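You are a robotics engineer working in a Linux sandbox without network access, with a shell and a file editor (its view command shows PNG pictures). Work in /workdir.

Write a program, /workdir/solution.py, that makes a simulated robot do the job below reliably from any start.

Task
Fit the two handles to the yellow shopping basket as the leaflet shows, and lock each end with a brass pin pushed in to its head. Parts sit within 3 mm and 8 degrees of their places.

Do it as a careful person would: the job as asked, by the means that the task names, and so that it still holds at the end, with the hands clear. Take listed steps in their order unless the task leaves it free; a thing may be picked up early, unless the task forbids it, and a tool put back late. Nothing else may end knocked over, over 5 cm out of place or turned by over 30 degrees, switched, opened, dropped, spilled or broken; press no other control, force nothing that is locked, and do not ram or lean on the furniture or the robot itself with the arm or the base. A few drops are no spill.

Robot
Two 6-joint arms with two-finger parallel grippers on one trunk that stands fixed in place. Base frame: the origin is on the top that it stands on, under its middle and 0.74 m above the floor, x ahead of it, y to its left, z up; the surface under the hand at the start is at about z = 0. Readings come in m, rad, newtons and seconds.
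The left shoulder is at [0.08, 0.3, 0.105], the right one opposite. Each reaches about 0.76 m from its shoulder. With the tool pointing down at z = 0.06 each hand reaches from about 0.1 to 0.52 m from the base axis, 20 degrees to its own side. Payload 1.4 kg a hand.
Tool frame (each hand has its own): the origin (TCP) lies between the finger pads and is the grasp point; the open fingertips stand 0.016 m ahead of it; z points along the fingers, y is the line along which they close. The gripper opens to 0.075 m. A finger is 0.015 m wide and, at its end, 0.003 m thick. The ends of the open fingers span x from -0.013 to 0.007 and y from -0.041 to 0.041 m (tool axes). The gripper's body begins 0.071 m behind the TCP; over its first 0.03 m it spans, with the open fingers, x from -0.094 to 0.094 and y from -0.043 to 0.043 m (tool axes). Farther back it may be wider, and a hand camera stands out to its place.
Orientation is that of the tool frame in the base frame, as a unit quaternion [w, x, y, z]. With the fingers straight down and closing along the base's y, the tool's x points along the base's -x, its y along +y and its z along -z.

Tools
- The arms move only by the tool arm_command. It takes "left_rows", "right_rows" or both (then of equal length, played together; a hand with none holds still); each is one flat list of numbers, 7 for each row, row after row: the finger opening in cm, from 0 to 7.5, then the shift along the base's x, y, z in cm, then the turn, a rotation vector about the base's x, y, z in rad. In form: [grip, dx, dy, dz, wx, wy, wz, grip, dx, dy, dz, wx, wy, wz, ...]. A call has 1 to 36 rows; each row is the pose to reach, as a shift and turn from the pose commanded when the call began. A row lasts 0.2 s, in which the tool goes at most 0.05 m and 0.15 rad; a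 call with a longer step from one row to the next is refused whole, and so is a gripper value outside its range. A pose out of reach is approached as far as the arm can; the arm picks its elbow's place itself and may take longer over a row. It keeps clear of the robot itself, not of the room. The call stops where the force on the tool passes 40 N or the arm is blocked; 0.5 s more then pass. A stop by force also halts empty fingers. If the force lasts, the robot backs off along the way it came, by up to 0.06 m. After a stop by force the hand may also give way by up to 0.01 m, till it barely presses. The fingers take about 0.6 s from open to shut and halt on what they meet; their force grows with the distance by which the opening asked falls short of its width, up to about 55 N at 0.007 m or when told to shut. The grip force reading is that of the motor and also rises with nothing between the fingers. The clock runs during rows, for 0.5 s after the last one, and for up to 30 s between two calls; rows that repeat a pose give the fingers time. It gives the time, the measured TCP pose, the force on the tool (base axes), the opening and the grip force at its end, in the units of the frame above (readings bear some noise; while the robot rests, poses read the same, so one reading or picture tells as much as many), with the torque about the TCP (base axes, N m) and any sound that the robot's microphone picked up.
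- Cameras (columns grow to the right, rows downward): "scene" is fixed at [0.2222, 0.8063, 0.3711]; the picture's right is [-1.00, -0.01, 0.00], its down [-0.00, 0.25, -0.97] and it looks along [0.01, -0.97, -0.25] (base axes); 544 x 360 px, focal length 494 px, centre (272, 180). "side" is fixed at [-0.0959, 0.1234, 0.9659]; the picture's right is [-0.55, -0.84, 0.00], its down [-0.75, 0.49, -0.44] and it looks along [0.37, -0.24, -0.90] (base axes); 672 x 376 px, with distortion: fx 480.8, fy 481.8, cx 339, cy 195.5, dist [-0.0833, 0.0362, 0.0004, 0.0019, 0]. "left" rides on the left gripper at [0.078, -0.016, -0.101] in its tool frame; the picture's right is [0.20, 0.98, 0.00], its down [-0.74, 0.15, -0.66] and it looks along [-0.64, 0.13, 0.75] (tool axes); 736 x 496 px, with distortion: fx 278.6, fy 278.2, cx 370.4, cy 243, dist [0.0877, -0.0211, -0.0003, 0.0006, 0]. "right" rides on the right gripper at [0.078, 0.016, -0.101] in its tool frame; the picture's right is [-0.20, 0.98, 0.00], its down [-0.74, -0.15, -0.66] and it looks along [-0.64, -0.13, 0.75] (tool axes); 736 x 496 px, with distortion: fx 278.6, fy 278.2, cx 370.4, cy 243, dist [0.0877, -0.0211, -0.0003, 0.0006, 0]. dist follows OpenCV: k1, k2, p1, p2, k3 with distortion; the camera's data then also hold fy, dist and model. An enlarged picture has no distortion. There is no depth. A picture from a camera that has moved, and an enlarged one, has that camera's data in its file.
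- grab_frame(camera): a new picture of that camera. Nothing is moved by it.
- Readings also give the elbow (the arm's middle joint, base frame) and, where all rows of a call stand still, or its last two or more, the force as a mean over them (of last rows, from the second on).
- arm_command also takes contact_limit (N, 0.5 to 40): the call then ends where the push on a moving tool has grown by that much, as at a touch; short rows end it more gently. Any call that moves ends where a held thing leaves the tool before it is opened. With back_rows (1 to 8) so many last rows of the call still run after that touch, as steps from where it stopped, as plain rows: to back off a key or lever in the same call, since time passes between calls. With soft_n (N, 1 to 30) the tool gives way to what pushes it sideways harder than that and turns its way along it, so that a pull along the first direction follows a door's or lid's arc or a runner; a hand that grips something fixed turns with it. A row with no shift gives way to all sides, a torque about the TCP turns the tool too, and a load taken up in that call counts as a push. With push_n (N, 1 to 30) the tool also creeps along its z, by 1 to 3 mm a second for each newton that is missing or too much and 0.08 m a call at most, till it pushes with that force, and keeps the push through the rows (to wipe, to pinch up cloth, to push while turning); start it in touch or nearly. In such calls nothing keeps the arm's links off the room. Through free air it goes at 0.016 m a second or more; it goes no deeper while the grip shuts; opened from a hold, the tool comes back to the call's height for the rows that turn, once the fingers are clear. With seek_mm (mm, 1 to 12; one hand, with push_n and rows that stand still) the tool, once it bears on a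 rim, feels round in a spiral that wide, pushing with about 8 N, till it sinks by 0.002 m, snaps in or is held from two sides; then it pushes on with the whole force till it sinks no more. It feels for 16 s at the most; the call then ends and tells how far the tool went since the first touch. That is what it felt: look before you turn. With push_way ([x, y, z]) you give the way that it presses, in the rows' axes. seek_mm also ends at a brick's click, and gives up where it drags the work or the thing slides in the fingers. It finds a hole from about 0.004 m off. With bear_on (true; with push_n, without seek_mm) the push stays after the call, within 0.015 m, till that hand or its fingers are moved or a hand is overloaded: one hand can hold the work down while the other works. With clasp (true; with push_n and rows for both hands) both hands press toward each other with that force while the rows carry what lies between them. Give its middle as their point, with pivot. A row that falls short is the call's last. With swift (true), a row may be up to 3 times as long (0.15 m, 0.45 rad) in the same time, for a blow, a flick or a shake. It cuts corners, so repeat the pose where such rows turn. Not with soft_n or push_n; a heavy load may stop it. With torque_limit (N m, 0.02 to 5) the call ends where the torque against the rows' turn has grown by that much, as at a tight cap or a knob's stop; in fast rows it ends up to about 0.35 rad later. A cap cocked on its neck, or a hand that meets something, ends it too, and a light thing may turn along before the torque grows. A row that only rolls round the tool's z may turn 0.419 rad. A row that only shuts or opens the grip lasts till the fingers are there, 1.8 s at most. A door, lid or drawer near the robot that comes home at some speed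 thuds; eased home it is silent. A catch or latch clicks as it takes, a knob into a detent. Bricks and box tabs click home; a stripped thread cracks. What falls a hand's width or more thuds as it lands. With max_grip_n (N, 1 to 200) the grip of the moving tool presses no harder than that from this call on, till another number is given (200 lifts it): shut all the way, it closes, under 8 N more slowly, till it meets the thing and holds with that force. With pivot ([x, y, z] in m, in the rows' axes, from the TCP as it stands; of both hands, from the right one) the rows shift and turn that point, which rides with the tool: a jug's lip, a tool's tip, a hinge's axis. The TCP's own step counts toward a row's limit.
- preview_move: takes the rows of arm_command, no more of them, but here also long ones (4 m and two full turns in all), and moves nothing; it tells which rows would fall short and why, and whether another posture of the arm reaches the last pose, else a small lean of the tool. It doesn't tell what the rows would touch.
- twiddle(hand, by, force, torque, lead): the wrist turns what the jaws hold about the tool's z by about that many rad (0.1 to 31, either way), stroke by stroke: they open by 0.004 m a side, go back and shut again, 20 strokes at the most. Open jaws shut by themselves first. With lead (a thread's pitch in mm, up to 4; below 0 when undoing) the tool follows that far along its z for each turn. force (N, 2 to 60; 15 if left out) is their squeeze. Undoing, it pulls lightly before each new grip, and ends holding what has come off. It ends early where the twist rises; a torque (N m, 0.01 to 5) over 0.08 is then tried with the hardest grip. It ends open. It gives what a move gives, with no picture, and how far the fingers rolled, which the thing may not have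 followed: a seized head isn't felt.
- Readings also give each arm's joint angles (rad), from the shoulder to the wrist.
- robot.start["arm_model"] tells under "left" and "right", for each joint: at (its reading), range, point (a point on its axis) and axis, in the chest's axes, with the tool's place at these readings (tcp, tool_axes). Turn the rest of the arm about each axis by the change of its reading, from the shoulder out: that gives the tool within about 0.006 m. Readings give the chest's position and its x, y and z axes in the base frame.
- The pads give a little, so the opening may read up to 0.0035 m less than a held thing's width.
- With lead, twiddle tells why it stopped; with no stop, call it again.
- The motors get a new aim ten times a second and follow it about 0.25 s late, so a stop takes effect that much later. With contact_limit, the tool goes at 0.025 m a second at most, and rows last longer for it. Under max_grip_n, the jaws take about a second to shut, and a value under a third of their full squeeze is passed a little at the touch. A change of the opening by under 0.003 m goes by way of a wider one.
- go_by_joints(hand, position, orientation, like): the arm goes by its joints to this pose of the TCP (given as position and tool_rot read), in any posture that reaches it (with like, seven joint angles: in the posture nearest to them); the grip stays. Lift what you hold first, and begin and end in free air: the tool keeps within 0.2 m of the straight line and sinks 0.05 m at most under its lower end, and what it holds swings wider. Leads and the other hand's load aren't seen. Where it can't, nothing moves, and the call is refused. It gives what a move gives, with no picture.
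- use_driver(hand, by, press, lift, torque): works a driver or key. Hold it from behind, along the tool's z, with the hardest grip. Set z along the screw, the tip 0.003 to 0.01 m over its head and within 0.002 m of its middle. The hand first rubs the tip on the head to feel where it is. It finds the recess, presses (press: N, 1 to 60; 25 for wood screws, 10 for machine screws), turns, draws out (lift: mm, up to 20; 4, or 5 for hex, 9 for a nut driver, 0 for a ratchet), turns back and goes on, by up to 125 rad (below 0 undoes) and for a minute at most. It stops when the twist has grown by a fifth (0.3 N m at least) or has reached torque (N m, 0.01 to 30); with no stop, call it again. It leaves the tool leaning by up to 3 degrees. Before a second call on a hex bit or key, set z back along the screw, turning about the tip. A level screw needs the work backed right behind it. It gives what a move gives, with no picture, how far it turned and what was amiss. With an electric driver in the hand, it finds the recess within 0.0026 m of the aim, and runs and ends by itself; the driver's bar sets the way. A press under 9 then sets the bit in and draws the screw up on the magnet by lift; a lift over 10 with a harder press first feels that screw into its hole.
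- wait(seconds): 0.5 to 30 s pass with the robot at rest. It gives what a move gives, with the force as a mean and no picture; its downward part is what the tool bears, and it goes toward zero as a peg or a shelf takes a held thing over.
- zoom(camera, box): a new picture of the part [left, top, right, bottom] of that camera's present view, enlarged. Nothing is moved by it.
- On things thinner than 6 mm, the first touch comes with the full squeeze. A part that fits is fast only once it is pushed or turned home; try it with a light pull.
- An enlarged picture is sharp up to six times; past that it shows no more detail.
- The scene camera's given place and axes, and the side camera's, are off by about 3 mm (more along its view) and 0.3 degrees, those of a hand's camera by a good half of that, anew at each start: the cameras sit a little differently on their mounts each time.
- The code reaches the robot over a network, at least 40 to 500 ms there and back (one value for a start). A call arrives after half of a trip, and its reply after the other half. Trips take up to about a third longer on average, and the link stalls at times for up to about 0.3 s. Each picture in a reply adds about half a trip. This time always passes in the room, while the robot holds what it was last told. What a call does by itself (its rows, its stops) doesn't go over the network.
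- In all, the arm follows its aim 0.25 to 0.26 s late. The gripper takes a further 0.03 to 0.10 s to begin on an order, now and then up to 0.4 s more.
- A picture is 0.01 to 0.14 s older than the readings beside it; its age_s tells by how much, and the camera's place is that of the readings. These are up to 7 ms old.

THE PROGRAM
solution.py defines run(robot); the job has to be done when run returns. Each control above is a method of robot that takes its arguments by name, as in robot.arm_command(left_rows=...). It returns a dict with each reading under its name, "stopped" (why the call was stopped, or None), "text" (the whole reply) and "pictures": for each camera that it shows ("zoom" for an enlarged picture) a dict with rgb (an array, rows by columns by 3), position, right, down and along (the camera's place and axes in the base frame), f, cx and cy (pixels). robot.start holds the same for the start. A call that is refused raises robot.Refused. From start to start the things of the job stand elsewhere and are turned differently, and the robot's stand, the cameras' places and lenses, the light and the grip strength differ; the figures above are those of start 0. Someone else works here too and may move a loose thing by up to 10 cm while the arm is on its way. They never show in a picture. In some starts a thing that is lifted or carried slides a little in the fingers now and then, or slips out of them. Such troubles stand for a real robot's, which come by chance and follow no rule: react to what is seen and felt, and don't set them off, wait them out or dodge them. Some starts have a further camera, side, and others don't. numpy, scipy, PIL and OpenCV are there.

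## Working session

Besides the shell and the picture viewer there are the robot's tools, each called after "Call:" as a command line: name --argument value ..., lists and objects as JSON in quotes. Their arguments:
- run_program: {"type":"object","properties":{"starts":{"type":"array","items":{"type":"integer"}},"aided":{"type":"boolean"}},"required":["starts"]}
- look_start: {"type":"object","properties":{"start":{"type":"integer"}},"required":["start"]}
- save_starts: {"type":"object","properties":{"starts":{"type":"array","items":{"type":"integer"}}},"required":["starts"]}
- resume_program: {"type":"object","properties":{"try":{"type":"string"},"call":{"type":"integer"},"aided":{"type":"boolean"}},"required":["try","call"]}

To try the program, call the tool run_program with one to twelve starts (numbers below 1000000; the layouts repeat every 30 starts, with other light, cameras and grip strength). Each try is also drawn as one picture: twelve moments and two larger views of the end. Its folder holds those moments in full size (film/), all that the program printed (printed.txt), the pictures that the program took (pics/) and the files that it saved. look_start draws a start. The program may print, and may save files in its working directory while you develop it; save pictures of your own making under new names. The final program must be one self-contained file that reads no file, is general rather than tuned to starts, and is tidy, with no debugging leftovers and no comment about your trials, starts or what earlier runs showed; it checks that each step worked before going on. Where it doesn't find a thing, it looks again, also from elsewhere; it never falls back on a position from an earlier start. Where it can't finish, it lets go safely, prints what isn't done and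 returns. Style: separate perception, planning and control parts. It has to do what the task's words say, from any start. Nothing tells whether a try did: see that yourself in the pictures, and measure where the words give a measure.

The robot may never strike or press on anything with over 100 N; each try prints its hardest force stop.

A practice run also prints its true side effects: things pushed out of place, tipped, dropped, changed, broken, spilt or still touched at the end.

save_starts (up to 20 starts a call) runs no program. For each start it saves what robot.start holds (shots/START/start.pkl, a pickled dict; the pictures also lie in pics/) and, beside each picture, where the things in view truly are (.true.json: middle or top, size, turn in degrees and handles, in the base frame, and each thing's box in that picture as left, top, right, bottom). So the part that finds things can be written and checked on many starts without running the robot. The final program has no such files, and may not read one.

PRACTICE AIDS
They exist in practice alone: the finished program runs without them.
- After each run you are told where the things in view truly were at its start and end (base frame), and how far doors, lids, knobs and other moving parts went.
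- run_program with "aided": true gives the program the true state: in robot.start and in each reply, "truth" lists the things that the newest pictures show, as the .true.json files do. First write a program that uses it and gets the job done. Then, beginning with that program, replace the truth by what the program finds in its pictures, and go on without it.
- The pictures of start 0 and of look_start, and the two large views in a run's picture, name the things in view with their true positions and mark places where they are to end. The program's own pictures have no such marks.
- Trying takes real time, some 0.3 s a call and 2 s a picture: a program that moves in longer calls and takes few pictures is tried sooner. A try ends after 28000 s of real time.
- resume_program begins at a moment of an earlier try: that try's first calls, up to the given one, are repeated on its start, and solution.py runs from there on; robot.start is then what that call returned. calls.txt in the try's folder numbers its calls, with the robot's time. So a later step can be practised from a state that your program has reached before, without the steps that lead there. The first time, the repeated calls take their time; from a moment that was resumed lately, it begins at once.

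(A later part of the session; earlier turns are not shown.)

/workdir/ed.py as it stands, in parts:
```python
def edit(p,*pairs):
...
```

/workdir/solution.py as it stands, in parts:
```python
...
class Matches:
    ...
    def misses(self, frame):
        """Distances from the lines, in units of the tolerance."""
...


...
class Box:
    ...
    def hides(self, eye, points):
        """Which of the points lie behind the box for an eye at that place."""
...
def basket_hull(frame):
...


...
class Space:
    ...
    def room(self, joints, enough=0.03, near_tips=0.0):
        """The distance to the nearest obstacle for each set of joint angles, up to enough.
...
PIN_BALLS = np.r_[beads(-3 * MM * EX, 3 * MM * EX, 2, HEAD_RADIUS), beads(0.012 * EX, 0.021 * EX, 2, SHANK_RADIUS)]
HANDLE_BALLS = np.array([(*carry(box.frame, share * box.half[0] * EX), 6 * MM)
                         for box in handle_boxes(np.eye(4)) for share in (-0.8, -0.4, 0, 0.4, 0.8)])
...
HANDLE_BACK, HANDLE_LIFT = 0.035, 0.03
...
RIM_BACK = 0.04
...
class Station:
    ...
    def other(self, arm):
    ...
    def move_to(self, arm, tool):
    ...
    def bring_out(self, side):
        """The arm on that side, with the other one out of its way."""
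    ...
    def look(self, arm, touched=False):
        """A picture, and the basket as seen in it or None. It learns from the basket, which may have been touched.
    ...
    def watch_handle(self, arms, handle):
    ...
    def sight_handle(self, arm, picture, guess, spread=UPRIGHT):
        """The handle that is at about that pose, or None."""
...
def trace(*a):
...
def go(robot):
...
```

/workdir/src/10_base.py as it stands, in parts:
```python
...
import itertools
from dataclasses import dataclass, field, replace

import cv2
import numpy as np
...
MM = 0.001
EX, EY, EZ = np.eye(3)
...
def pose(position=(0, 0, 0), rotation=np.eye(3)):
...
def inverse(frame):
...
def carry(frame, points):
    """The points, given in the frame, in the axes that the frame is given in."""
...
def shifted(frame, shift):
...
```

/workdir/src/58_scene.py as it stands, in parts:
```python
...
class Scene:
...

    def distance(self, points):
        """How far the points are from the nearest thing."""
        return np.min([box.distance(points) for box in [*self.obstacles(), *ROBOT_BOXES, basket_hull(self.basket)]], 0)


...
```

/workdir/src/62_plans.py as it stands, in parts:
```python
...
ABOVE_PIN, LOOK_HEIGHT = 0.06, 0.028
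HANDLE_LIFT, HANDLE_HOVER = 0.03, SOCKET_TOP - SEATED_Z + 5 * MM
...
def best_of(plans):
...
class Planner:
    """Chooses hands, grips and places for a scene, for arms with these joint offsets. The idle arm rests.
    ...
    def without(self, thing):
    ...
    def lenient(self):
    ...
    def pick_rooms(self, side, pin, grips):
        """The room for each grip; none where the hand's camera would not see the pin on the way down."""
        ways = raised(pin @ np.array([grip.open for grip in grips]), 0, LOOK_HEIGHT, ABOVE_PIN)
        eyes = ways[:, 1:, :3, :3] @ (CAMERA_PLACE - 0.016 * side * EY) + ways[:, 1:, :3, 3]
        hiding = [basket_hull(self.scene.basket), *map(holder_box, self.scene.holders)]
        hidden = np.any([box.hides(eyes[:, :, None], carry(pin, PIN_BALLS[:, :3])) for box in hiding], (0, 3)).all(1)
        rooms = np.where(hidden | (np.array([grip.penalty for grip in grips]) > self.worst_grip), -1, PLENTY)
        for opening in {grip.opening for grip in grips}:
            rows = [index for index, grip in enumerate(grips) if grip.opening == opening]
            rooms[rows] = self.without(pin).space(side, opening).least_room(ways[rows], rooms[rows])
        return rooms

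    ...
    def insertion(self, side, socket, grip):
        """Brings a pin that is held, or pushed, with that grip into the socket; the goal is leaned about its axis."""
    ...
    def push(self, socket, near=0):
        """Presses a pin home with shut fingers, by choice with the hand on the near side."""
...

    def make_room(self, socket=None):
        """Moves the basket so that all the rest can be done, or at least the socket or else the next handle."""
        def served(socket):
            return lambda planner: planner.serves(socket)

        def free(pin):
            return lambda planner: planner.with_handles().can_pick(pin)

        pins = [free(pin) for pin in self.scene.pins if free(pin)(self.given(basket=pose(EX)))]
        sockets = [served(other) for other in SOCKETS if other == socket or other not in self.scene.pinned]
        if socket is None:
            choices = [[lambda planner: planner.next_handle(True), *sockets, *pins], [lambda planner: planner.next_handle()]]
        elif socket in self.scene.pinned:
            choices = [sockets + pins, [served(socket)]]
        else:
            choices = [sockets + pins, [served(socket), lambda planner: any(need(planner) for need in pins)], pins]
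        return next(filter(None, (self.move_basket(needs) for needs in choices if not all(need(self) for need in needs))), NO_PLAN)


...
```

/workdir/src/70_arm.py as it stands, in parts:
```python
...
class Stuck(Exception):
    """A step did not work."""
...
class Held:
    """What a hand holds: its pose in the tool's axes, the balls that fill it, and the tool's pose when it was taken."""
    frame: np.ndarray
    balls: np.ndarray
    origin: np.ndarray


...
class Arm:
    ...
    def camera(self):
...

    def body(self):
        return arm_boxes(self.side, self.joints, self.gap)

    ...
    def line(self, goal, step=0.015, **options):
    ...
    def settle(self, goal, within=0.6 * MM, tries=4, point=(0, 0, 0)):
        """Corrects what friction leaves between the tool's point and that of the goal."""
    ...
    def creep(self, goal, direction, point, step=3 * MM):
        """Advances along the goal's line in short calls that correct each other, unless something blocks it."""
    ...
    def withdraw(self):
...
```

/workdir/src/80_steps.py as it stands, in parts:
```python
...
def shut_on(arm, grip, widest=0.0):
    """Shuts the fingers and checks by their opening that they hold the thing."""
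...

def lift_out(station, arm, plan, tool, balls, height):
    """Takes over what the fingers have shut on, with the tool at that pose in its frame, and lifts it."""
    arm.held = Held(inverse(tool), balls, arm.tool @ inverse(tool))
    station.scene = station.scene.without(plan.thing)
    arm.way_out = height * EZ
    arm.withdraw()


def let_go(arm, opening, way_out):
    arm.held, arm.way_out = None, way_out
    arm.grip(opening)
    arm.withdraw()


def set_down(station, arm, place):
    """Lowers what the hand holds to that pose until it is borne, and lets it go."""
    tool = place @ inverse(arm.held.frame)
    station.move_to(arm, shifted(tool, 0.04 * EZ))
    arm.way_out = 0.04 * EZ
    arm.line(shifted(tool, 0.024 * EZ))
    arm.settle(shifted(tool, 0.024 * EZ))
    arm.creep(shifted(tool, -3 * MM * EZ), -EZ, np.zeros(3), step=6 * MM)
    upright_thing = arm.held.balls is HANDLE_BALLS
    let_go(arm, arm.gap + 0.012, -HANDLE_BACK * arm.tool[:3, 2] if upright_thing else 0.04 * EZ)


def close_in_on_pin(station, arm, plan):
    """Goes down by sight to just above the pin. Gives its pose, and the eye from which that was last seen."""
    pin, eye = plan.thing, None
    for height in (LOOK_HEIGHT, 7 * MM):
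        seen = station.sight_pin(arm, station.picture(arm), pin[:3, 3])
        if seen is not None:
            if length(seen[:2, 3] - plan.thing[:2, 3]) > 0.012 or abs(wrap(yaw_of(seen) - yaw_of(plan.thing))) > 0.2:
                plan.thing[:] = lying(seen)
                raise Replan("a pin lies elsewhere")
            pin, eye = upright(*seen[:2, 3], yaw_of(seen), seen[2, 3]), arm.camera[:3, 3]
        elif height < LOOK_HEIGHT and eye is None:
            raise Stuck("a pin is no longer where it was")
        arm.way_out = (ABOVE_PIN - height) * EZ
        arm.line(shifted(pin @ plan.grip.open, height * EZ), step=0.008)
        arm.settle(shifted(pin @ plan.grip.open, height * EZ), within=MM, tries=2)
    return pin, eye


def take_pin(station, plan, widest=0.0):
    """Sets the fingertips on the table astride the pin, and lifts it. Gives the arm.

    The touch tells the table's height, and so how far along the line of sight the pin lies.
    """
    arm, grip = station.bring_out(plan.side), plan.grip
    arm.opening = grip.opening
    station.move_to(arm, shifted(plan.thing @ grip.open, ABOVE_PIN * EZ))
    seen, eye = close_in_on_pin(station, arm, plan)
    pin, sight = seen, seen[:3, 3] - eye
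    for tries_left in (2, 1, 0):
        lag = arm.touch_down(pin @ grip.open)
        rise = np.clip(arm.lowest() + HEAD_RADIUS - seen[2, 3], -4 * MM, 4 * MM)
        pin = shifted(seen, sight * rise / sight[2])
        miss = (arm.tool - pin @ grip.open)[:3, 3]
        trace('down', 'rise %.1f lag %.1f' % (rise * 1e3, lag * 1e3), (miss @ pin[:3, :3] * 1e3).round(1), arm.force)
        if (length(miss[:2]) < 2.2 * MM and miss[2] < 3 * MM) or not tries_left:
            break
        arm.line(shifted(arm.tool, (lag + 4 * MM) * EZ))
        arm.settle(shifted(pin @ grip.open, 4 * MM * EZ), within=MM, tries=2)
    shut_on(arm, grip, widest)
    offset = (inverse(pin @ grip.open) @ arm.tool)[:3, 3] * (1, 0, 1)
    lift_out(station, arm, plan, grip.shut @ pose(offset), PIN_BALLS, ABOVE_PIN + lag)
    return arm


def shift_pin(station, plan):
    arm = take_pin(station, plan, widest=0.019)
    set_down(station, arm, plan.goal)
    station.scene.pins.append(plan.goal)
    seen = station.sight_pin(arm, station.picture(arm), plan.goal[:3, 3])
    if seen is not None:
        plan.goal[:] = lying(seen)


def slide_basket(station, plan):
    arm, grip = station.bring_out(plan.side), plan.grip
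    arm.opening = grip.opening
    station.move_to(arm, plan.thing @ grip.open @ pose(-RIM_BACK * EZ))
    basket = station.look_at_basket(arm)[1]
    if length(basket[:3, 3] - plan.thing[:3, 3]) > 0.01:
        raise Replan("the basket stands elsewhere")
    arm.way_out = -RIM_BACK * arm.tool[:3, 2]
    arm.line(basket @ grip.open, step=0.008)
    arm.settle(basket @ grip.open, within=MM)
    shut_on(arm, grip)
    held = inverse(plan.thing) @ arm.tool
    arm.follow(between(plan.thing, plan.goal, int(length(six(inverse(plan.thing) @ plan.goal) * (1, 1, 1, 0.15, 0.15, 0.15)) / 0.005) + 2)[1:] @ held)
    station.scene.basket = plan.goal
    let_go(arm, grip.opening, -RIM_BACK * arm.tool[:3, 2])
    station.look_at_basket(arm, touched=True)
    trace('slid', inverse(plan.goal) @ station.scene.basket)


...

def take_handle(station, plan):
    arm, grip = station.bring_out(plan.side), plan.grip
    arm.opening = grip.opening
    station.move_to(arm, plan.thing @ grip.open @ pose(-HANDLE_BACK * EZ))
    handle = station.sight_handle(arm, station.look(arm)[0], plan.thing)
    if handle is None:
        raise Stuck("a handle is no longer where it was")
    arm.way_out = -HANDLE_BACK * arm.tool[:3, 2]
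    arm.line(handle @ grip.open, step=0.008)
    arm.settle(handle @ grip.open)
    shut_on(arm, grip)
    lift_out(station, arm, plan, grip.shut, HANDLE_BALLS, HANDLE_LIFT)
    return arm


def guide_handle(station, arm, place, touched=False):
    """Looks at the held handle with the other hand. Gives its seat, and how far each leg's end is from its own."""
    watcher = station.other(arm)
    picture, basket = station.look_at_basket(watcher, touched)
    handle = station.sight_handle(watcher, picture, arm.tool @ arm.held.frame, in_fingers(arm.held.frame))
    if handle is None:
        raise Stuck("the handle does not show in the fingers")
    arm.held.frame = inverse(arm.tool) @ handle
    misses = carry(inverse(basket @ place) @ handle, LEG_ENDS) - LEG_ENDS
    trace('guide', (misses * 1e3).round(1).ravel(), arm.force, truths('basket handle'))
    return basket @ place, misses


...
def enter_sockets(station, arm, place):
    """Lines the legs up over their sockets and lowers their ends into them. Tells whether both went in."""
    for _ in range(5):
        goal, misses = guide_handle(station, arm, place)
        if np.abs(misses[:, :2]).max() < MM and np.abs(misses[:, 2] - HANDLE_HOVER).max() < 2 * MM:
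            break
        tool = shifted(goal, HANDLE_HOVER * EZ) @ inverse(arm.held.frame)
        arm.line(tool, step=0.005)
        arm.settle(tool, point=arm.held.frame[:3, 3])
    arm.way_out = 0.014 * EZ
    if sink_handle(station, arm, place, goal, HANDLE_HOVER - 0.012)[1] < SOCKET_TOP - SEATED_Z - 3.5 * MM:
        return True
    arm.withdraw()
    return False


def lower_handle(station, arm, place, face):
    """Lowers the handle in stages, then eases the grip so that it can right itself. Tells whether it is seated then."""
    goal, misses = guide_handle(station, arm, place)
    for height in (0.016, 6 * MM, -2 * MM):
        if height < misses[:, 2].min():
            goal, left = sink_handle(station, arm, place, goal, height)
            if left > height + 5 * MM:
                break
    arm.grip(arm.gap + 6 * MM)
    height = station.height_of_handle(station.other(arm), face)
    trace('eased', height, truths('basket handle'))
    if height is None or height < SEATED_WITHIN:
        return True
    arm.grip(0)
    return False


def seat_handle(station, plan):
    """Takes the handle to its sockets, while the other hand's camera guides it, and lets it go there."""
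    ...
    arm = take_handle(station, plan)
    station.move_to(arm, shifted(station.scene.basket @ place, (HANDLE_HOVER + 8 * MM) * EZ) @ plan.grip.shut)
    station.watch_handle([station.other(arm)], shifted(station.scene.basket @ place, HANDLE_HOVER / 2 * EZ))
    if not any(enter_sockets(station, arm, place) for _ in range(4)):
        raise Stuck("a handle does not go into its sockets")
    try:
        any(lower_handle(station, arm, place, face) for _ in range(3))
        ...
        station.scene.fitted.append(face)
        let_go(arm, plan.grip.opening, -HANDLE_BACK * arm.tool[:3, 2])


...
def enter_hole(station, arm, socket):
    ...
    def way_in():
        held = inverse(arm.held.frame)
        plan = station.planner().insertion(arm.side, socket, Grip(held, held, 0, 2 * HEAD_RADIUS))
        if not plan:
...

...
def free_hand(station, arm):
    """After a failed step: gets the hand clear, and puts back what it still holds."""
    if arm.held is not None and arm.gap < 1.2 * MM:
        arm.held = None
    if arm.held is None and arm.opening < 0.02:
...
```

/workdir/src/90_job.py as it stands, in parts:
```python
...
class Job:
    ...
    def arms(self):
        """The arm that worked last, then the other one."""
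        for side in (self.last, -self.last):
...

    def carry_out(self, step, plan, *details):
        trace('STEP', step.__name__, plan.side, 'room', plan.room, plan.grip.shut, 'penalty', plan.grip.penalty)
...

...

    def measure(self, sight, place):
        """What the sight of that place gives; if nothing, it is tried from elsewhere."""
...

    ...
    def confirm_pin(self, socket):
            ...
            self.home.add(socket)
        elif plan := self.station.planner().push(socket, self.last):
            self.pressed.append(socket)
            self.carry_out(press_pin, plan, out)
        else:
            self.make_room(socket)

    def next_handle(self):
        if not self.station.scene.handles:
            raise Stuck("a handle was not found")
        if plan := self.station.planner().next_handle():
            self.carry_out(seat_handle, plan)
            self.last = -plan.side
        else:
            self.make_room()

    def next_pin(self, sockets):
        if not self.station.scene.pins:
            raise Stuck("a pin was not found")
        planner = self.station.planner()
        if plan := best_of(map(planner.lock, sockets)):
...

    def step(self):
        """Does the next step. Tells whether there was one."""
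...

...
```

```bash
cd /workdir && cat ed.py build.sh pt.sh scenes.py | head -120; grep -h " pin 0\.\| pin 1\." runs/025_start*/trace.txt | awk '{print $4}' | sort | uniq -c | head -30
```

```text
def edit(p,*pairs):
    p='/workdir/src/'+p; s=open(p).read()
    for a,b in pairs:
        if isinstance(a,tuple):
            i=s.index(a[0]); j=s.index(a[1],i+1) if a[1] else len(s); s=s[:i]+b+s[j:]
        else:
            assert s.count(a)==1,(p,a,s.count(a)); s=s.replace(a,b)
    open(p,'w').write(s)
#!/bin/sh
cd /workdir; cat src/*.py devrun.py ${1:-exp.py} > solution.py; python3 -m py_compile solution.py
#!/bin/bash
# compact trace of a run: pt.sh RUN [from] [to]
awk -v a=${2:-0} -v b=${3:-99999} '$1>=a && $1<=b' runs/$1/trace.txt | grep -v " look " | sed 's/  */ /g; s/\[ /[/g; s/ \]/]/g' | awk '/ track /{t=$4" "$5; next} {print $0, (t?"T "t:""); t=""}' | cut -d' ' -f1,3- | sed -E 's/(line up \[[^]]*\]) \[[^]]*\]/\1/' | cut -c1-${W:-140}
from layouts import *
import time
def truthscene(s):
    t=alltruth(s); g=lambda n:[x for x in t if x['name']==n]
    F=lambda x,z=0:upright(*x['centre'][:2],wrap(np.radians(x['yaw']+90),np.pi),z)
    sc=Scene(F(g('shopping basket')[0])); sc.handles=[F(x,STORED_Z) for x in g('basket handle')]
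    sc.holders=[F(x) for x in g('handle holder')]
    for h in sc.handles:
        if not any(length(h[:2,3]-o[:2,3])<.04 for o in sc.holders): sc.holders.append(h@pose((0,HOLDER_OFFSET*np.sign(h[1,3]-sc.basket[1,3]),-STORED_Z)))
    sc.pins=[upright(*x['centre'][:2],np.radians(x['yaw']+90),.0055)@pose((-.008,0,0)) for x in g('brass pin') if x['tilt']>45]
    l=g('leaflet'); lf=F(l[0])@pose((-.0965,0,0)) if l else pose((.5,0,0))
    sc.others=[wall_box(-.56),*leaflet_boxes(lf)]+[Box(upright(*x['centre'][:2],np.radians(x['yaw']),x['centre'][2]),np.array(x['size'])/2+.004) for x in t if x['name'] not in('shopping basket','basket handle','handle holder','brass pin','leaflet')]
    return sc
def planner(sc,seed=0): return Planner(sc,{1:np.zeros(6),-1:np.zeros(6)},np.random.default_rng(seed))
def loadscene(run,i=0):
    k=pickle.load(open(run+'/scenes.pkl','rb'))[i]; d=dict(k['scene']); d['others']=[Box(*b) for b in d['others']]
    c=Calibration(); c.state=k['state']; c.covariance=k['cov']
    return Planner(Scene(**d),{s:c.offsets(s) for s in(1,-1)},np.random.default_rng(0))
     44 0.00
      2 0.11
      2 0.12
      3 0.14
      2 0.15
      4 0.16
      3 0.17
      2 0.18
      1 0.19
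      6 0.20
      7 0.21
      2 0.22
      8 0.23
      4 0.24
      6 0.25
      6 0.26
      3 0.27
      5 0.28
      5 0.29
      2 0.30
      4 0.31
      7 0.32
      9 0.33
      6 0.34
      4 0.35
      4 0.36
      3 0.37
      4 0.38
      3 0.40
      1 0.42
```

```bash
cd /workdir && cat src/34_parts.py src/32_basket.py src/55_calibration.py
```

```text
# =============================================================================
# Perception: the shapes of handles, pins and holders
# =============================================================================

class HandleShape:
    """A flat arch. Origin: midway between the ends of its legs; x across the legs, z up."""

    colour = staticmethod(handle_colour)
    ROUNDING = 0.7 * MM

    def __init__(self):
        edges = []
        for sign, rim in itertools.product((-1, 1), (-1, 1)):
            x = sign * (SOCKET_X + rim * LEG_WIDTH / 2)
            edges += [((x, 0, z), (sign * rim, 0, 0), HANDLE_THICKNESS) for z in np.arange(9 * MM, ARCH_Z, 3 * MM)]
            for angle in np.arange(0.04, np.pi / 2, 0.08):
                out = np.array([sign * np.cos(angle), 0, np.sin(angle)])
                edges.append((abs(x) * out + ARCH_Z * EZ, rim * out, HANDLE_THICKNESS))
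            edges += [((sign * SOCKET_X + rim * x, 0, 0), -EZ, 5 * MM) for x in np.array([0.7, 2.1, 3.5]) * MM]
        self.points, self.normals, self.thickness = map(np.array, zip(*edges))

    def outline(self, eye):
        """Points, tangents and outward directions of the outline that an eye at that place sees.

        A face seen at a grazing angle mirrors its surroundings and so counts as lying outside.
        """
        sight = unit(eye - self.points)
        rim = np.sum(self.normals * sight, -1)
        parts = []
        for face in (-1, 1):
            flat = face * sight[:, 1]
            use = (np.maximum(rim, flat) > 0.25) & (np.minimum(rim, flat) < 0.14)
            corner, tangents = self.normals[use] + face * EY, np.cross(self.normals[use], EY)
            across = unit(np.cross(tangents, sight[use]))
            across *= np.sign(np.sum(across * corner, -1))[:, None]
            points = self.points[use] + face * self.thickness[use, None] / 2 * EY + self.ROUNDING * (across - corner)
            parts.append((points, tangents, across))
        return [np.concatenate(column) for column in zip(*parts)]


class PinShape:
    """A round pin. Origin: the middle of its head; x points to its tip."""

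    colour = staticmethod(brass_colour)
    # Corners of its profile: place along x, and radius.
    PROFILE = np.array([(-HEAD_HALF, 0), (-HEAD_HALF, HEAD_RADIUS - 0.9 * MM), (-HEAD_HALF + 0.9 * MM, HEAD_RADIUS),
                        (HEAD_HALF, HEAD_RADIUS), (HEAD_HALF + 1e-6, SHANK_RADIUS), (PIN_TIP - 2.4 * MM, SHANK_RADIUS),
                        (PIN_TIP, MM)])

    def outline(self, eye):
        """Points, tangents and outward directions of the outline that an eye at that place sees."""
        toward = unit(eye * (0, 1, 1))
        aside = np.cross(EX, toward)
        edges = []
        for (low, radius), (high, _) in self.PROFILE[2:4], self.PROFILE[4:6]:
            sine = radius / max(length(eye[1:]), 1.1 * radius)
            for out in (sine * toward + sign * np.sqrt(1 - sine ** 2) * aside for sign in (-1, 1)):
                edges += [(x * EX + radius * out, EX, out) for x in np.arange(low + 0.8 * MM, high - 0.4 * MM, 0.9 * MM)]
        for index, facing, count in ((1, -1, 36), (2, -1, 36), (3, 1, 36), (5, 1, 16), (6, 1, 8)):
            x, radius = self.PROFILE[index]
            for angle in np.arange(count) * 2 * np.pi / count:
                out = np.cos(angle) * toward + np.sin(angle) * aside
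                edges.append((x * EX + radius * out, np.cross(EX, out), unit(facing * EX + out)))
        points, tangents, outward = map(np.array, zip(*edges))
        sight = unit(points - eye)
        across = unit(np.cross(sight, tangents))
        across *= np.sign(np.sum(across * outward, -1))[:, None]
        rays = (points + 0.08 * MM * across)[:, None] + np.arange(-32, 32, 0.25)[:, None] * MM * sight[:, None]
        free = (length(rays[..., 1:]) > np.interp(rays[..., 0], *self.PROFILE[1:].T, left=-1, right=-1)).all(1)
        return points[free], tangents[free], across[free]


class HeldPinShape(PinShape):
    """What shows of a pin against the bare table, between the fingers of a tool at that pose in its frame."""

    def __init__(self, tool):
        self.to_tool = inverse(tool)

    @staticmethod
    def colour(rgb):
        return ramp(tint(rgb)[..., 0], -0.12, -0.03)

    def outline(self, eye):
        points, tangents, outward = super().outline(eye)
        rays = (points + 0.4 * MM * outward)[:, None] + np.arange(-70, 30)[:, None] * MM * unit(points - eye)[:, None]
        x, y, z = np.moveaxis(carry(self.to_tool, rays), -1, 0)
        use = ~((np.abs(y) > HEAD_RADIUS - 0.8 * MM) & (x < 8 * MM) & (z < 17 * MM)).any(1)
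        return points[use], tangents[use], outward[use]


class HeadShape(PinShape):
    """What shows of a pin that sits in its socket."""

    def outline(self, eye):
        parts = super().outline(eye)
        return [part[parts[0][:, 0] < HEAD_HALF - 0.2 * MM] for part in parts]


class HolderShape:
    """The wooden block in which a handle stands. Origin: under its middle."""

    colour = staticmethod(wood_colour)

    @staticmethod
    def outline(eye):
        """Points, tangents and outward directions of the outline that an eye at that place sees."""
        edges = []
        for axis, side in itertools.product((0, 1), (-1, 1)):
            out, run = side * (EX, EY)[axis], (EY, EX)[axis]
            faces_eye = eye @ out > HOLDER_SIZE[axis] / 2
            edges += [(out * HOLDER_SIZE / 2 + share * run * HOLDER_SIZE + (not faces_eye) * HOLDER_SIZE[2] * EZ, run, out)
                      for share in np.linspace(-0.45, 0.45, 19)]
        return map(np.array, zip(*edges))


HANDLE, PIN, HEAD, HOLDER = HandleShape(), PinShape(), HeadShape(), HolderShape()


def fit_held_pin(picture, guess, tool):
    """The pin between the fingers of the tool; it may have slid or turned there."""
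    shape, picture = HeldPinShape(inverse(guess) @ tool), copy.copy(picture)
    picture.free = np.ones_like(picture.free)
    spread = np.array([6 * MM, 1.5 * MM, MM, 0.001, 0.04, 0.01])
    best = Fit(guess)
    for sink, tilt in itertools.product((0, -4 * MM, 4 * MM), (0, -0.25, 0.25)):
        start = guess @ nudge([0, 0, sink, 0, tilt, 0])
        best = max(best, fit_outline(shape, [picture], guess, spread, MM * np.array([4, 3, 2, 1.2, 0.8, 0.5]), start), key=lambda fit: fit.likeness)
        if best.likeness > 0.9:
            break
    return best


def fit_head(picture, home):
    """The head of a pin that is in, or partly in, the hole."""
    spread = np.array([5 * MM, MM, 0.7 * MM, 0.001, 0.04, 0.05])
    mouth = pose(HEAD_HALF * EX)
    guesses = [home @ mouth @ nudge([0, 0, 0, 0, -sag, 0]) @ pose(-(HEAD_HALF + out * MM) * EX)
               for out, sag in ((0, 0.04), (4, 0.06), (8, 0.1), (12, 0.17))]
    fits = [fit_outline(HEAD, [picture], guess, spread, MM * np.array([4, 3, 2, 1, 0.6])) for guess in guesses]
    return max(fits, key=lambda fit: fit.edges * fit.likeness)


def in_fingers(held):
    """How freely a thing with that pose in the tool's axes moves between the pads, as a covariance in its own axes."""
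    slopes = np.column_stack([six(inverse(held) @ nudge(1e-4 * step) @ held) / 1e-4 for step in np.eye(6)])
    return slopes @ np.diag(np.square([6 * MM, 6 * MM, 6 * MM, 0.0015, 0.1, 0.0015])) @ slopes.T


UPRIGHT = np.array([6 * MM, 6 * MM, 6 * MM, 0.02, 0.05, 0.06])


def fit_handle(pictures, guess, spread=UPRIGHT):
    """A handle's pose, from a guess that may be off by about a leg's width."""
    starts = [guess] + [guess @ nudge([x, 0, z, 0, 0, 0]) for x, z in MM * np.array([(9, 0), (-9, 0), (0, 9), (0, -9)])]
    best = Fit(guess)
    for start in starts:
        fit = fit_outline(HANDLE, pictures, guess, spread, MM * np.array([9, 6, 4, 2.5, 1.5, 1]), start)
        best = max(best, fit, key=lambda fit: fit.likeness)
        if best.likeness > 0.7:
            break
    return best

# =============================================================================
# Perception: the basket
# =============================================================================

class Weave:
    """The basket's straps as a model: coloured cells and the edges between them."""

    def __init__(self):
        self.cells, self.normals, runs, self.colours, under = map(np.array, zip(*weave_cells()))
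        edges = []
        for cell, normal, run, top, below in zip(self.cells, self.normals, runs, self.colours, under):
            for side, shift in itertools.product((-1, 1), (-3.5 * MM, 3.5 * MM)):
                outward = side * np.cross(normal, run)
                beyond = cell + PITCH * outward
                on_basket = (np.abs(beyond[:2]) < BASKET_HALF + 3 * MM).all() and 0 < beyond[2] < BASKET_HEIGHT - 3 * MM
                if top != below and on_basket and (cell[2] < 4 * PITCH or outward[2] <= 0):
                    edges.append((cell + STRAP / 2 * outward + shift * run, normal, run, outward, top, below))
        self.points, self.edge_normals, self.tangents, self.outward, inner, outer = map(np.array, zip(*edges))
        self.steps = tint(COLOURS)[outer] - tint(COLOURS)[inner]

    @staticmethod
    def visible(points, normals, eye, slant, sockets=True):
        """Which points of the weave an eye at that place in the basket's frame sees, at that slant or more."""
        sight = eye - points
        facing = np.sum(sight * normals, -1) > slant * length(sight)
        inner = np.sum(points[:, :2] * normals[:, :2], -1) <= 0
        at_rim = points[:, :2] + sight[..., :2] * ((BASKET_HEIGHT - points[:, 2]) / np.maximum(sight[..., 2], 1e-6))[..., None]
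        mouth = np.maximum(BASKET_HALF - 3 * MM, np.abs(points[:, :2] * normals[:, :2]))
        seen = facing & (~inner | (np.abs(at_rim) < mouth).all(-1))
        for low, high in socket_boxes() if sockets else ():
            ends = (np.array([low - MM, high + MM])[:, None] - points) / np.where(sight == 0, 1e-9, sight)
            enter, leave = ends.min(0).max(-1), ends.max(0).min(-1)
            seen &= (enter > leave) | (leave < 0)
        return seen

    def match(self, picture, frame, reach):
        """Looks for each strap edge within the reach (m) of where the pose puts it."""
        eye = carry(inverse(frame), picture.eye)
        pixels, normals, scale = edge_normals(picture, frame, self.points, self.tangents, self.outward)
        use = self.visible(self.points, self.edge_normals, eye, 0.11) & picture.shows(pixels) & (scale * STRAP > 4)
        pixels, normals, scale, steps = pixels[use], normals[use], scale[use], self.steps[use]
        if not use.any():
            return Matches(picture, self.points[use], pixels, normals)
        limits = np.clip(reach * scale, 1.5, 40)
        far = int(np.ceil(limits.max()))
        colours = profiles(picture, pixels, normals, far + 2)
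        before, after = sides(tint(colours), 2)
        change = after - before
        strength = np.einsum("nkc,nc->nk", change, steps) / np.sum(steps ** 2, -1)[:, None]
        offsets = np.abs(np.arange(-far, far + 1)) / limits[:, None]
        fits = (strength * length(steps)[:, None] > 0.9 * length(change)) & (offsets <= 1)
        score = np.where(fits, strength * (1 - 0.3 * offsets ** 2), 0)
        places = pixels + normals * (halfway(colours, score.argmax(1) + 2) - far - 2)[:, None]
        found = (score.max(1) > 0.16) & picture.shows(places)
        return Matches(picture, self.points[use][found], places[found], normals[found],
                       max(0.7, 0.4 * reach * picture.focal[0] / length(eye)), int(use.sum()))

    def likeness(self, picture, tints, frames, sockets=False):
        """For each pose, how well the picture's colours agree with the weave's (at most 1), and how many cells show."""
        frames = inverse(picture.camera) @ frames
        rotations, origins = frames[:, :3, :3], frames[:, None, :3, 3]
        eyes = -origins @ rotations
        pixels = picture.project(self.cells @ rotations.transpose(0, 2, 1) + origins)
        seen = self.visible(self.cells, self.normals, eyes[0] if sockets else eyes, 0.2, sockets) & picture.shows(pixels)
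        weights = seen[..., None] / np.maximum(seen.sum(-1), 1)[:, None, None]
        observed, expected = sample(tints, pixels), tint(COLOURS)[self.colours][None]
        observed, expected = (values - np.sum(values * weights, 1, keepdims=True) for values in (observed, expected))
        both, first, second = (np.sum(weights * a * b, (1, 2))
                               for a, b in ((observed, expected), (observed, observed), (expected, expected)))
        return both / np.sqrt(np.maximum(first, 0.1 * second) * second + 1e-9), seen.sum(-1)


WEAVE_MODEL = Weave()
LOOSE = np.array([0.03, 0.03, 0.03, 0.15, 0.15, 0.15])
STANDING = np.array([6 * MM, 6 * MM, 3 * MM, 0.012, 0.012, 0.05])
NEAR_SHIFTS = 8 * MM * np.array(sorted(itertools.product((0, -1, 1), repeat=2), key=np.linalg.norm))


def is_basket(fit):
    return fit.edges >= 18 and fit.likeness > 0.7 + 3 / fit.edges


def fit_basket(picture, guess, spread=LOOSE):
    """The basket's pose, from a guess that is within about half a strap."""
    frame = guess
    for reach in MM * np.array([8, 6, 4, 2.5, 1.5]):
        found = WEAVE_MODEL.match(picture, frame, reach)
        if len(found.points) < 12:
            return Fit(guess)
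        frame, information = solve_pose(frame, [found], guess, spread)
    likeness, _ = WEAVE_MODEL.likeness(picture, tint(picture.rgb), frame[None], sockets=True)
    return Fit(frame, information, float(likeness[0]), int(np.sum(np.abs(found.misses(frame)) < 1.4)))


def search_basket(picture, frames, tries=12):
    """The best fit that can be reached from any of many rough poses."""
    blur = 3.5 * MM * picture.focal[0] / np.median(length(frames[:, :3, 3] - picture.eye))
    tints = cv2.GaussianBlur(tint(picture.rgb), (0, 0), blur)
    scores = []
    for batch in np.array_split(frames, len(frames) // 400 + 1):
        likeness, cells = WEAVE_MODEL.likeness(picture, tints, batch)
        scores.append(likeness * np.sqrt(cells))
    scores = np.concatenate(scores)
    corners = np.array([(0.1, 0, 0.05), (-0.1, 0, 0.05)]) @ frames[:, :3, :3].transpose(0, 2, 1) + frames[:, None, :3, 3]
    best = Fit(frames[0])
    for _ in range(tries):
        index = scores.argmax()
        fit = fit_basket(picture, frames[index])
        if fit.likeness ** 2 * fit.edges > best.likeness ** 2 * best.edges:
            best = fit
        if is_basket(best) and best.likeness > 0.88:
            break
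        scores[length(corners - corners[index]).max(1) < 12 * MM] = -np.inf
    return best


def basket_candidates(picture):
    """Poses of a basket that stands on the table wherever the picture shows much yellow."""
    tints = tint(picture.rgb)
    yellow = ((tints[..., 1] < -1.0) & (np.abs(tints[..., 0] - 0.2) < 0.35)) * picture.free
    grid = np.array([(x, y, 0.04) for x in np.arange(0.05, 0.5, 0.007) for y in np.arange(-0.35, 0.35, 0.007)])
    ring = np.array(list(itertools.product(np.linspace(-0.07, 0.07, 9), np.linspace(-0.07, 0.07, 9), [0])))
    density = sample(cv2.blur(yellow, (7, 7)), picture.pixels(grid[:, None] + ring), cv2.BORDER_CONSTANT).mean(1)
    places = grid[np.argsort(-density)[:330]]
    spins = np.array([upright(0, 0, yaw) for yaw in np.radians(np.arange(0, 360, 5))])
    return (np.array([pose((x, y, 0)) for x, y, _ in places])[:, None] @ spins).reshape(-1, 4, 4)


def poses_about(picture, frame):
    """The pose as it would seem if the camera were turned by some degrees."""
    tilts = np.radians(np.arange(-6, 6.1, 1))
    return np.array([picture.camera @ nudge([0, 0, 0, a, b, 0]) @ inverse(picture.camera) @ frame for a in tilts for b in tilts])


def locate_basket(picture, last=None):
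    """The basket's pose: near where it last stood if it fits there, else anywhere on the table.

    Where only a strip of it is in view, it is looked for near that place alone.
    """
    fits, cells = [Fit(np.eye(4))], np.inf
    if last is not None:
        cells = WEAVE_MODEL.likeness(picture, picture.rgb[..., :2], last[None])[1][0]
        for x, y in NEAR_SHIFTS if cells >= 8 else ():
            fits.append(fit_basket(picture, last @ pose((x, y, 0)), STANDING))
            if is_basket(fits[-1]) and fits[-1].likeness > 0.88:
                return fits[-1]
        if cells >= 60:
            fits.append(search_basket(picture, poses_about(picture, last), tries=4))
    if cells >= 60 and max(fit.likeness * is_basket(fit) for fit in fits) < 0.85:
        fits.append(search_basket(picture, basket_candidates(picture)))
    return max(fits, key=lambda fit: fit.likeness * is_basket(fit))


# =============================================================================
# Perception: where the hands truly are
# =============================================================================

class Calibration:
    """A Kalman filter over both arms' errors and the basket's place, fed by sights of the basket.

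    Per arm: joint offsets, passing joint errors (play and sag), the foot's tilt and the camera's seat.
    """

    OFFSET, PASSING, FOOT, SEAT, SIZE = slice(0, 6), slice(6, 12), slice(12, 15), slice(15, 21), 21
    PASSING_SPREAD = np.radians([0.18, 0.15, 0.15, 0.25, 0.2, 0.2])
    SPREAD = np.r_[np.radians([1.2, 0.8, 0.8, 1.2, 2.0, 2.0]), PASSING_SPREAD, np.radians([0.3, 0.3, 0.01]),
                   np.full(3, 1.3 * MM), np.radians([0.15, 0.15, 0.15])]
    BASKET = slice(2 * SIZE, 2 * SIZE + 3)

    def __init__(self):
        self.state = np.zeros(2 * self.SIZE + 3)
        self.covariance = np.diag(np.r_[self.SPREAD, self.SPREAD, np.ones(3)] ** 2)

    def _of(self, side):
        return slice(0, self.SIZE) if side > 0 else slice(self.SIZE, 2 * self.SIZE)

    def _foot(self, side, errors):
        return pose(arm_base(side), turn(errors[self.FOOT])) @ pose(-arm_base(side))

    def true_tool(self, side, joints, state=None):
        errors = (self.state if state is None else state)[self._of(side)]
        return self._foot(side, errors) @ tool_frame(side, joints + errors[self.OFFSET] + errors[self.PASSING])

    def read_tools(self, side, tools):
        """The poses to command so that the tool truly comes to these."""
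        errors = self.state[self._of(side)]
        joints = joints_for(side, inverse(self._foot(side, errors)) @ tools)
        return tool_frame(side, joints - errors[self.OFFSET] - errors[self.PASSING])

    def offsets(self, side):
        return self.state[self._of(side)][self.OFFSET].copy()

    def seat(self, side, state=None):
        return nudge((self.state if state is None else state)[self._of(side)][self.SEAT])

    @property
    def basket(self):
        return upright(*self.state[self.BASKET])

    def moved(self, side, travel):
        """Passing errors fade as the joints travel."""
        keep = np.exp(-np.minimum(np.abs(travel) / 0.01, 0.3) - np.abs(travel).sum() / 1.5)
        index = np.arange(len(self.state))[self._of(side)][self.PASSING]
        self.state[index] *= keep
        self.covariance[index] *= keep[:, None]
        self.covariance[:, index] *= keep
        self.covariance[index, index] += (1 - keep ** 2) * self.PASSING_SPREAD ** 2

    def sight(self, side, joints, mount, seen, information, moved):
        """Learns from the standing basket's pose in the camera's axes. Tells whether it agreed with what was known.

        If the basket may have been moved, its old place is forgotten.
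        """
        def miss(state):
            camera = self.true_tool(side, joints, state) @ mount @ self.seat(side, state)
            return six(inverse(camera @ seen) @ upright(*state[self.BASKET]))

        prior, covariance = self.state.copy(), self.covariance.copy()
        if moved:
            basket = self.true_tool(side, joints) @ mount @ self.seat(side) @ seen
            prior[self.BASKET] = (*basket[:2, 3], yaw_of(basket))
            covariance[self.BASKET] = covariance[:, self.BASKET] = 0
            covariance[self.BASKET, self.BASKET] = np.diag([0.05, 0.05, 0.3]) ** 2
        noise = 3 * np.linalg.inv(information) + np.diag(np.r_[np.full(3, 0.15 * MM), np.full(3, 0.001)] ** 2)
        used = np.r_[np.arange(len(prior))[self._of(side)], np.arange(len(prior))[self.BASKET]]
        state, slopes = prior, np.zeros((6, len(prior)))
        for _ in range(2):
            here = miss(state)
            for index in used:
                slopes[:, index] = (miss(state + 1e-5 * (np.arange(len(state)) == index)) - here) / 1e-5
            surprise = slopes @ (state - prior) - here
            weight = np.linalg.inv(slopes @ covariance @ slopes.T + noise)
            gain = covariance @ slopes.T @ weight
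            state = prior + gain @ surprise
        self.surprise = surprise @ weight @ surprise
        if self.surprise > (80 if moved else 40):
            return False
        covariance -= gain @ slopes @ covariance
        self.state, self.covariance = state, (covariance + covariance.T) / 2
        return True
```

```bash
cd /workdir && for f in runs/025_start*/trace.txt; do awk '/STEP/{on=($4=="insert_pin"||$4=="shift_pin"); s=""} on&&$3=="pin"{s=s" "$4"/"$5} on&&($3=="down"||$3=="TROUBLE"||$3=="REPLAN"){printf "%s%s |", s, ($3=="down"?"":" "$3); on=0} END{print ""}' $f; done
```

```text
 0.99/101 0.00/0 | 0.99/103 1.00/102 | 1.00/102 1.00/105 |

 1.00/104 1.00/104 | 0.99/103 1.00/104 | 0.95/100 0.97/102 | 1.00/104 1.00/102 | 0.98/102 1.00/102 | 0.95/92 0.89/75 |
 0.99/101 0.98/98 | 1.00/100 1.00/105 | 1.00/100 1.00/105 | 0.98/98 1.00/102 | 1.00/100 1.00/102 | 1.00/102 1.00/104 |
 1.00/104 1.00/102 | 1.00/104 1.00/102 | 0.98/95 0.96/81 | 1.00/104 1.00/104 |
 0.99/103 1.00/102 | 0.92/89 0.76/64 | 0.97/94 0.81/68 | 0.98/96 0.85/82 | 1.00/98 0.89/83 |
 1.00/104 0.98/100 | 1.00/104 1.00/102 | 1.00/102 1.00/101 | 0.81/79 0.68/57 | 0.99/96 0.96/86 | 1.00/95 0.96/88 |

 0.89/85 0.72/65 REPLAN | 0.84/85 0.82/76 | 1.00/104 REPLAN | 0.90/81 0.81/68 | 1.00/92 1.00/90 | 0.99/101 0.98/98 | 1.00/104 1.00/102 | 1.00/104 1.00/102 | 1.00/102 1.00/97 |
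 0.95/92 0.86/74 | 0.98/95 0.88/76 | 0.00/0 0.00/0 TROUBLE | 1.00/99 0.90/77 | 1.00/101 1.00/89 | 1.00/106 0.99/103 | 1.00/104 1.00/102 |
```

```bash
cd /workdir && cat > tmp/e1.py <<'EOF'
from ed import edit
edit('58_scene.py',
('''    def distance(self, points):
        """How far the points are from the nearest thing."""''','''    def hides(self, eyes, pin):
        """For each eye, whether the basket or a holder hides a part of the pin."""
        boxes = [basket_hull(self.basket), *map(holder_box, self.holders)]
        return np.any([box.hides(eyes[..., None, :], carry(pin, PIN_BALLS[:, :3])) for box in boxes], (0, -1))

    def distance(self, points):
        """How far the points are from the nearest thing."""'''))
edit('62_plans.py',
('''        hiding = [basket_hull(self.scene.basket), *map(holder_box, self.scene.holders)]
        hidden = np.any([box.hides(eyes[:, :, None], carry(pin, PIN_BALLS[:, :3])) for box in hiding], (0, 3)).all(1)
''','''        hidden = self.scene.hides(eyes, pin).all(1)
'''))
edit('70_arm.py',
('''    """What a hand holds: its pose in the tool's axes, the balls that fill it, and the tool's pose when it was taken."""
    frame: np.ndarray
    balls: np.ndarray
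    origin: np.ndarray
''','''    """What a hand holds: its pose in the tool's axes and the balls that fill it.

    Origin is the tool's pose when it was taken, and retreat the shift that frees the hand from it when it is put down.
    """
    frame: np.ndarray
    balls: np.ndarray
    origin: np.ndarray
    retreat: np.ndarray
'''))
edit('80_steps.py',
(('def lift_out','def let_go'),'''def lift_out(station, arm, thing, held, height):
    """Takes over what the fingers have shut on, and lifts it."""
    arm.held, arm.way_out = held, height * EZ
    station.scene = station.scene.without(thing)
    arm.withdraw()


'''),
(('def set_down','def close_in_on_pin'),'''def set_down(station, arm, tool):
    """Lowers the tool to that pose until what it holds is borne, and lets go."""
    station.move_to(arm, shifted(tool, 0.04 * EZ))
    arm.way_out = 0.04 * EZ
    arm.line(shifted(tool, 0.024 * EZ))
    arm.settle(shifted(tool, 0.024 * EZ))
    arm.creep(shifted(tool, -3 * MM * EZ), -EZ, np.zeros(3), step=6 * MM)
    let_go(arm, arm.gap + 0.012, arm.held.retreat)


'''),
('''        elif height < LOOK_HEIGHT and eye is None:
''','''        elif not station.scene.hides(arm.camera[:3, 3], pin) or (height < LOOK_HEIGHT and eye is None):
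'''),
('''    lift_out(station, arm, plan, grip.shut @ pose(offset), PIN_BALLS, ABOVE_PIN + lag)
''','''    lift_out(station, arm, plan.thing, Held(inverse(grip.shut @ pose(offset)), PIN_BALLS, arm.tool, 0.04 * EZ), ABOVE_PIN + lag)
'''),
('''    set_down(station, arm, plan.goal)
''','''    set_down(station, arm, plan.goal @ inverse(arm.held.frame))
'''),
('''    station.move_to(arm, plan.thing @ grip.open @ pose(-RIM_BACK * EZ))
''','''    station.move_to(arm, plan.thing @ grip.clear)
'''),
('''    arm.way_out = -RIM_BACK * arm.tool[:3, 2]
''','''    arm.way_out = -grip.stroke * arm.tool[:3, 2]
'''),
('''    let_go(arm, grip.opening, -RIM_BACK * arm.tool[:3, 2])
''','''    let_go(arm, grip.opening, -grip.stroke * arm.tool[:3, 2])
'''),
(('def take_handle','def guide_handle'),'''def take_handle(station, plan):
    arm, grip = station.bring_out(plan.side), plan.grip
    arm.opening = grip.opening
    station.move_to(arm, plan.thing @ grip.clear)
    handle = station.sight_handle(arm, station.look(arm)[0], plan.thing)
    if handle is None:
        raise Stuck("a handle is no longer where it was")
    arm.way_out = -grip.stroke * arm.tool[:3, 2]
    arm.line(handle @ grip.open, step=0.008)
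    arm.settle(handle @ grip.open)
    shut_on(arm, grip)
    lift_out(station, arm, plan.thing, Held(inverse(grip.shut), HANDLE_BALLS, arm.tool, arm.way_out), HANDLE_LIFT)
    return arm


'''),
('''        tool = shifted(goal, HANDLE_HOVER * EZ) @ inverse(arm.held.frame)
''','''        if np.abs(misses[:, :2]).max() > 0.025:
            raise Stuck("the basket stands elsewhere")
        tool = shifted(goal, HANDLE_HOVER * EZ) @ inverse(arm.held.frame)
'''),
('''def lower_handle''','''def start_handle(station, arm, place):
    """Carries the held handle over its sockets, with the other hand's camera on it. Tells whether it then went in."""
    try:
        station.bring_out(arm.side)
        station.move_to(arm, shifted(station.scene.basket @ place, (HANDLE_HOVER + 8 * MM) * EZ) @ inverse(arm.held.frame))
        station.watch_handle([station.other(arm)], shifted(station.scene.basket @ place, HANDLE_HOVER / 2 * EZ))
        return any(enter_sockets(station, arm, place) for _ in range(3))
    except Stuck as trouble:
        trace('RETRY', trouble)
        if arm.is_empty():
            raise
        arm.withdraw()
        return False


def lower_handle'''),
(('''    station.move_to(arm, shifted(station.scene.basket @ place, (HANDLE_HOVER + 8 * MM) * EZ) @ plan.grip.shut)''','''        raise Stuck("a handle does not go'''),
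'''    if not any(start_handle(station, arm, place) for _ in range(3)):
'''),
('''        let_go(arm, plan.grip.opening, -HANDLE_BACK * arm.tool[:3, 2])''','''        let_go(arm, plan.grip.opening, -plan.grip.stroke * arm.tool[:3, 2])'''),
('station.planner().insertion(arm.side','station.planner().lenient().insertion(arm.side'),
('''    if arm.held is not None and arm.gap < 1.2 * MM:
''','''    if arm.is_empty():
'''),
)
edit('70_arm.py',
('''    def body(self):
''','''    def is_empty(self):
        return self.gap < 1.2 * MM

    def body(self):
'''))
edit('90_job.py',
(('    def make_room(self, socket=None):','    def measure'),'''    def choose(self, *options):
        """Carries out the first of the options, each a step and a way to plan it, for which there is room."""
        planner = self.station.planner()
        for planner, (step, find) in itertools.product((planner, planner.lenient()), options):
            if plan := find(planner):
                trace('STEP', getattr(step, '__name__', ''), plan.side, 'room', plan.room, plan.grip.shut, 'penalty', plan.grip.penalty, planner.enough)
                self.last = -plan.side if step is seat_handle else plan.side
                return step(self.station, plan)
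        raise Stuck("no way to go on was found")

'''),
(('    def carry_out(self','    def choose'),''),
(('        elif plan := self.station.planner().push','    def step(self)'),'''        else:
            self.pressed.append(socket)
            self.choose((partial(press_pin, out=out), lambda planner: planner.push(socket, self.last)),
                        (slide_basket, lambda planner: planner.make_room(socket)))

    def next_handle(self):
        if not self.station.scene.handles:
            raise Stuck("a handle was not found")
        self.choose((seat_handle, Planner.next_handle), (slide_basket, Planner.make_room))

    def next_pin(self, sockets):
        if not self.station.scene.pins:
            raise Stuck("a pin was not found")
        self.choose((insert_pin, lambda planner: best_of(map(planner.lock, sockets))),
                    *((shift_pin, partial(Planner.stage, socket=socket)) for socket in sockets),
                    (slide_basket, lambda planner: planner.make_room(sockets[0])))

'''),
('"""The arm that worked last, then the other one."""','"""The arm that was last at the basket with a free view, then the other one."""'),
)
edit('10_base.py',('from dataclasses import dataclass, field, replace\n','from dataclasses import dataclass, field, replace\nfrom functools import partial\n'))
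EOF
python tmp/e1.py 2>&1 || PYTHONPATH=$PYTHONPATH:/workdir python tmp/e1.py; ./build.sh && python -m pyflakes solution.py 2>&1 | head; grep -n "HANDLE_BACK\|RIM_BACK\|ENOUGH" src/*.py; sed -n 1,80p src/90_job.py
```

```text
python3.13: No module named pyflakes
# =============================================================================
# The job
# =============================================================================

MOST_STEPS, MOST_TROUBLES = 60, 8


class Job:
    """Does one step after another: first both handles, then the pins of the first handle, then those of the second."""

    def __init__(self, robot):
        self.robot, self.station = robot, Station(robot)
        # What has been seen in its place since the last step was done on it.
        self.seated, self.home = set(), set()
        self.pressed, self.reviewed = [], False
        self.last = 1.0

    def arms(self):
        """The arm that was last at the basket with a free view, then the other one."""
        for side in (self.last, -self.last):
            yield self.station.bring_out(side)

    def choose(self, *options):
        """Carries out the first of the options, each a step and a way to plan it, for which there is room."""
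        planner = self.station.planner()
        for planner, (step, find) in itertools.product((planner, planner.lenient()), options):
            if plan := find(planner):
                trace('STEP', getattr(step, '__name__', ''), plan.side, 'room', plan.room, plan.grip.shut, 'penalty', plan.grip.penalty, planner.enough)
                self.last = -plan.side if step is seat_handle else plan.side
                return step(self.station, plan)
        raise Stuck("no way to go on was found")

    def measure(self, sight, place):
        """What the sight of that place gives; if nothing, it is tried from elsewhere."""
        values = (sight(self.arms(), place) for _ in range(3))
        return next((value for value in values if value is not None), None)

    def confirm_handle(self, face):
        height = self.measure(self.station.sight_seat, face)
        trace('seated', height, truths('basket handle'))
        if height is None or height > SEATED_WITHIN:
            self.station.scene.fitted.remove(face)
            raise Stuck("a handle is not in its sockets")
        self.seated.add(face)

    def confirm_pin(self, socket):
        out = self.measure(self.station.sight_head, socket)
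        if out is None:
            self.station.scene.pinned.remove(socket)
            raise Stuck("a pin is not in its hole")
        if out < HOME_WITHIN + 0.4 * MM * min(self.pressed.count(socket), 3):
            self.home.add(socket)
        else:
            self.pressed.append(socket)
            self.choose((partial(press_pin, out=out), lambda planner: planner.push(socket, self.last)),
                        (slide_basket, lambda planner: planner.make_room(socket)))

    def next_handle(self):
        if not self.station.scene.handles:
            raise Stuck("a handle was not found")
        self.choose((seat_handle, Planner.next_handle), (slide_basket, Planner.make_room))

    def next_pin(self, sockets):
        if not self.station.scene.pins:
            raise Stuck("a pin was not found")
        self.choose((insert_pin, lambda planner: best_of(map(planner.lock, sockets))),
                    *((shift_pin, partial(Planner.stage, socket=socket)) for socket in sockets),
                    (slide_basket, lambda planner: planner.make_room(sockets[0])))

    def step(self):
        """Does the next step. Tells whether there was one."""
        scene = self.station.scene
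        empty = [(face, end) for face in scene.fitted for end in (-1, 1) if (face, end) not in scene.pinned]
        if unsure := [face for face in scene.fitted if face not in self.seated]:
            self.confirm_handle(unsure[0])
        elif len(scene.fitted) < 2:
            self.next_handle()
        elif unsure := [socket for socket in scene.pinned if socket not in self.home]:
```

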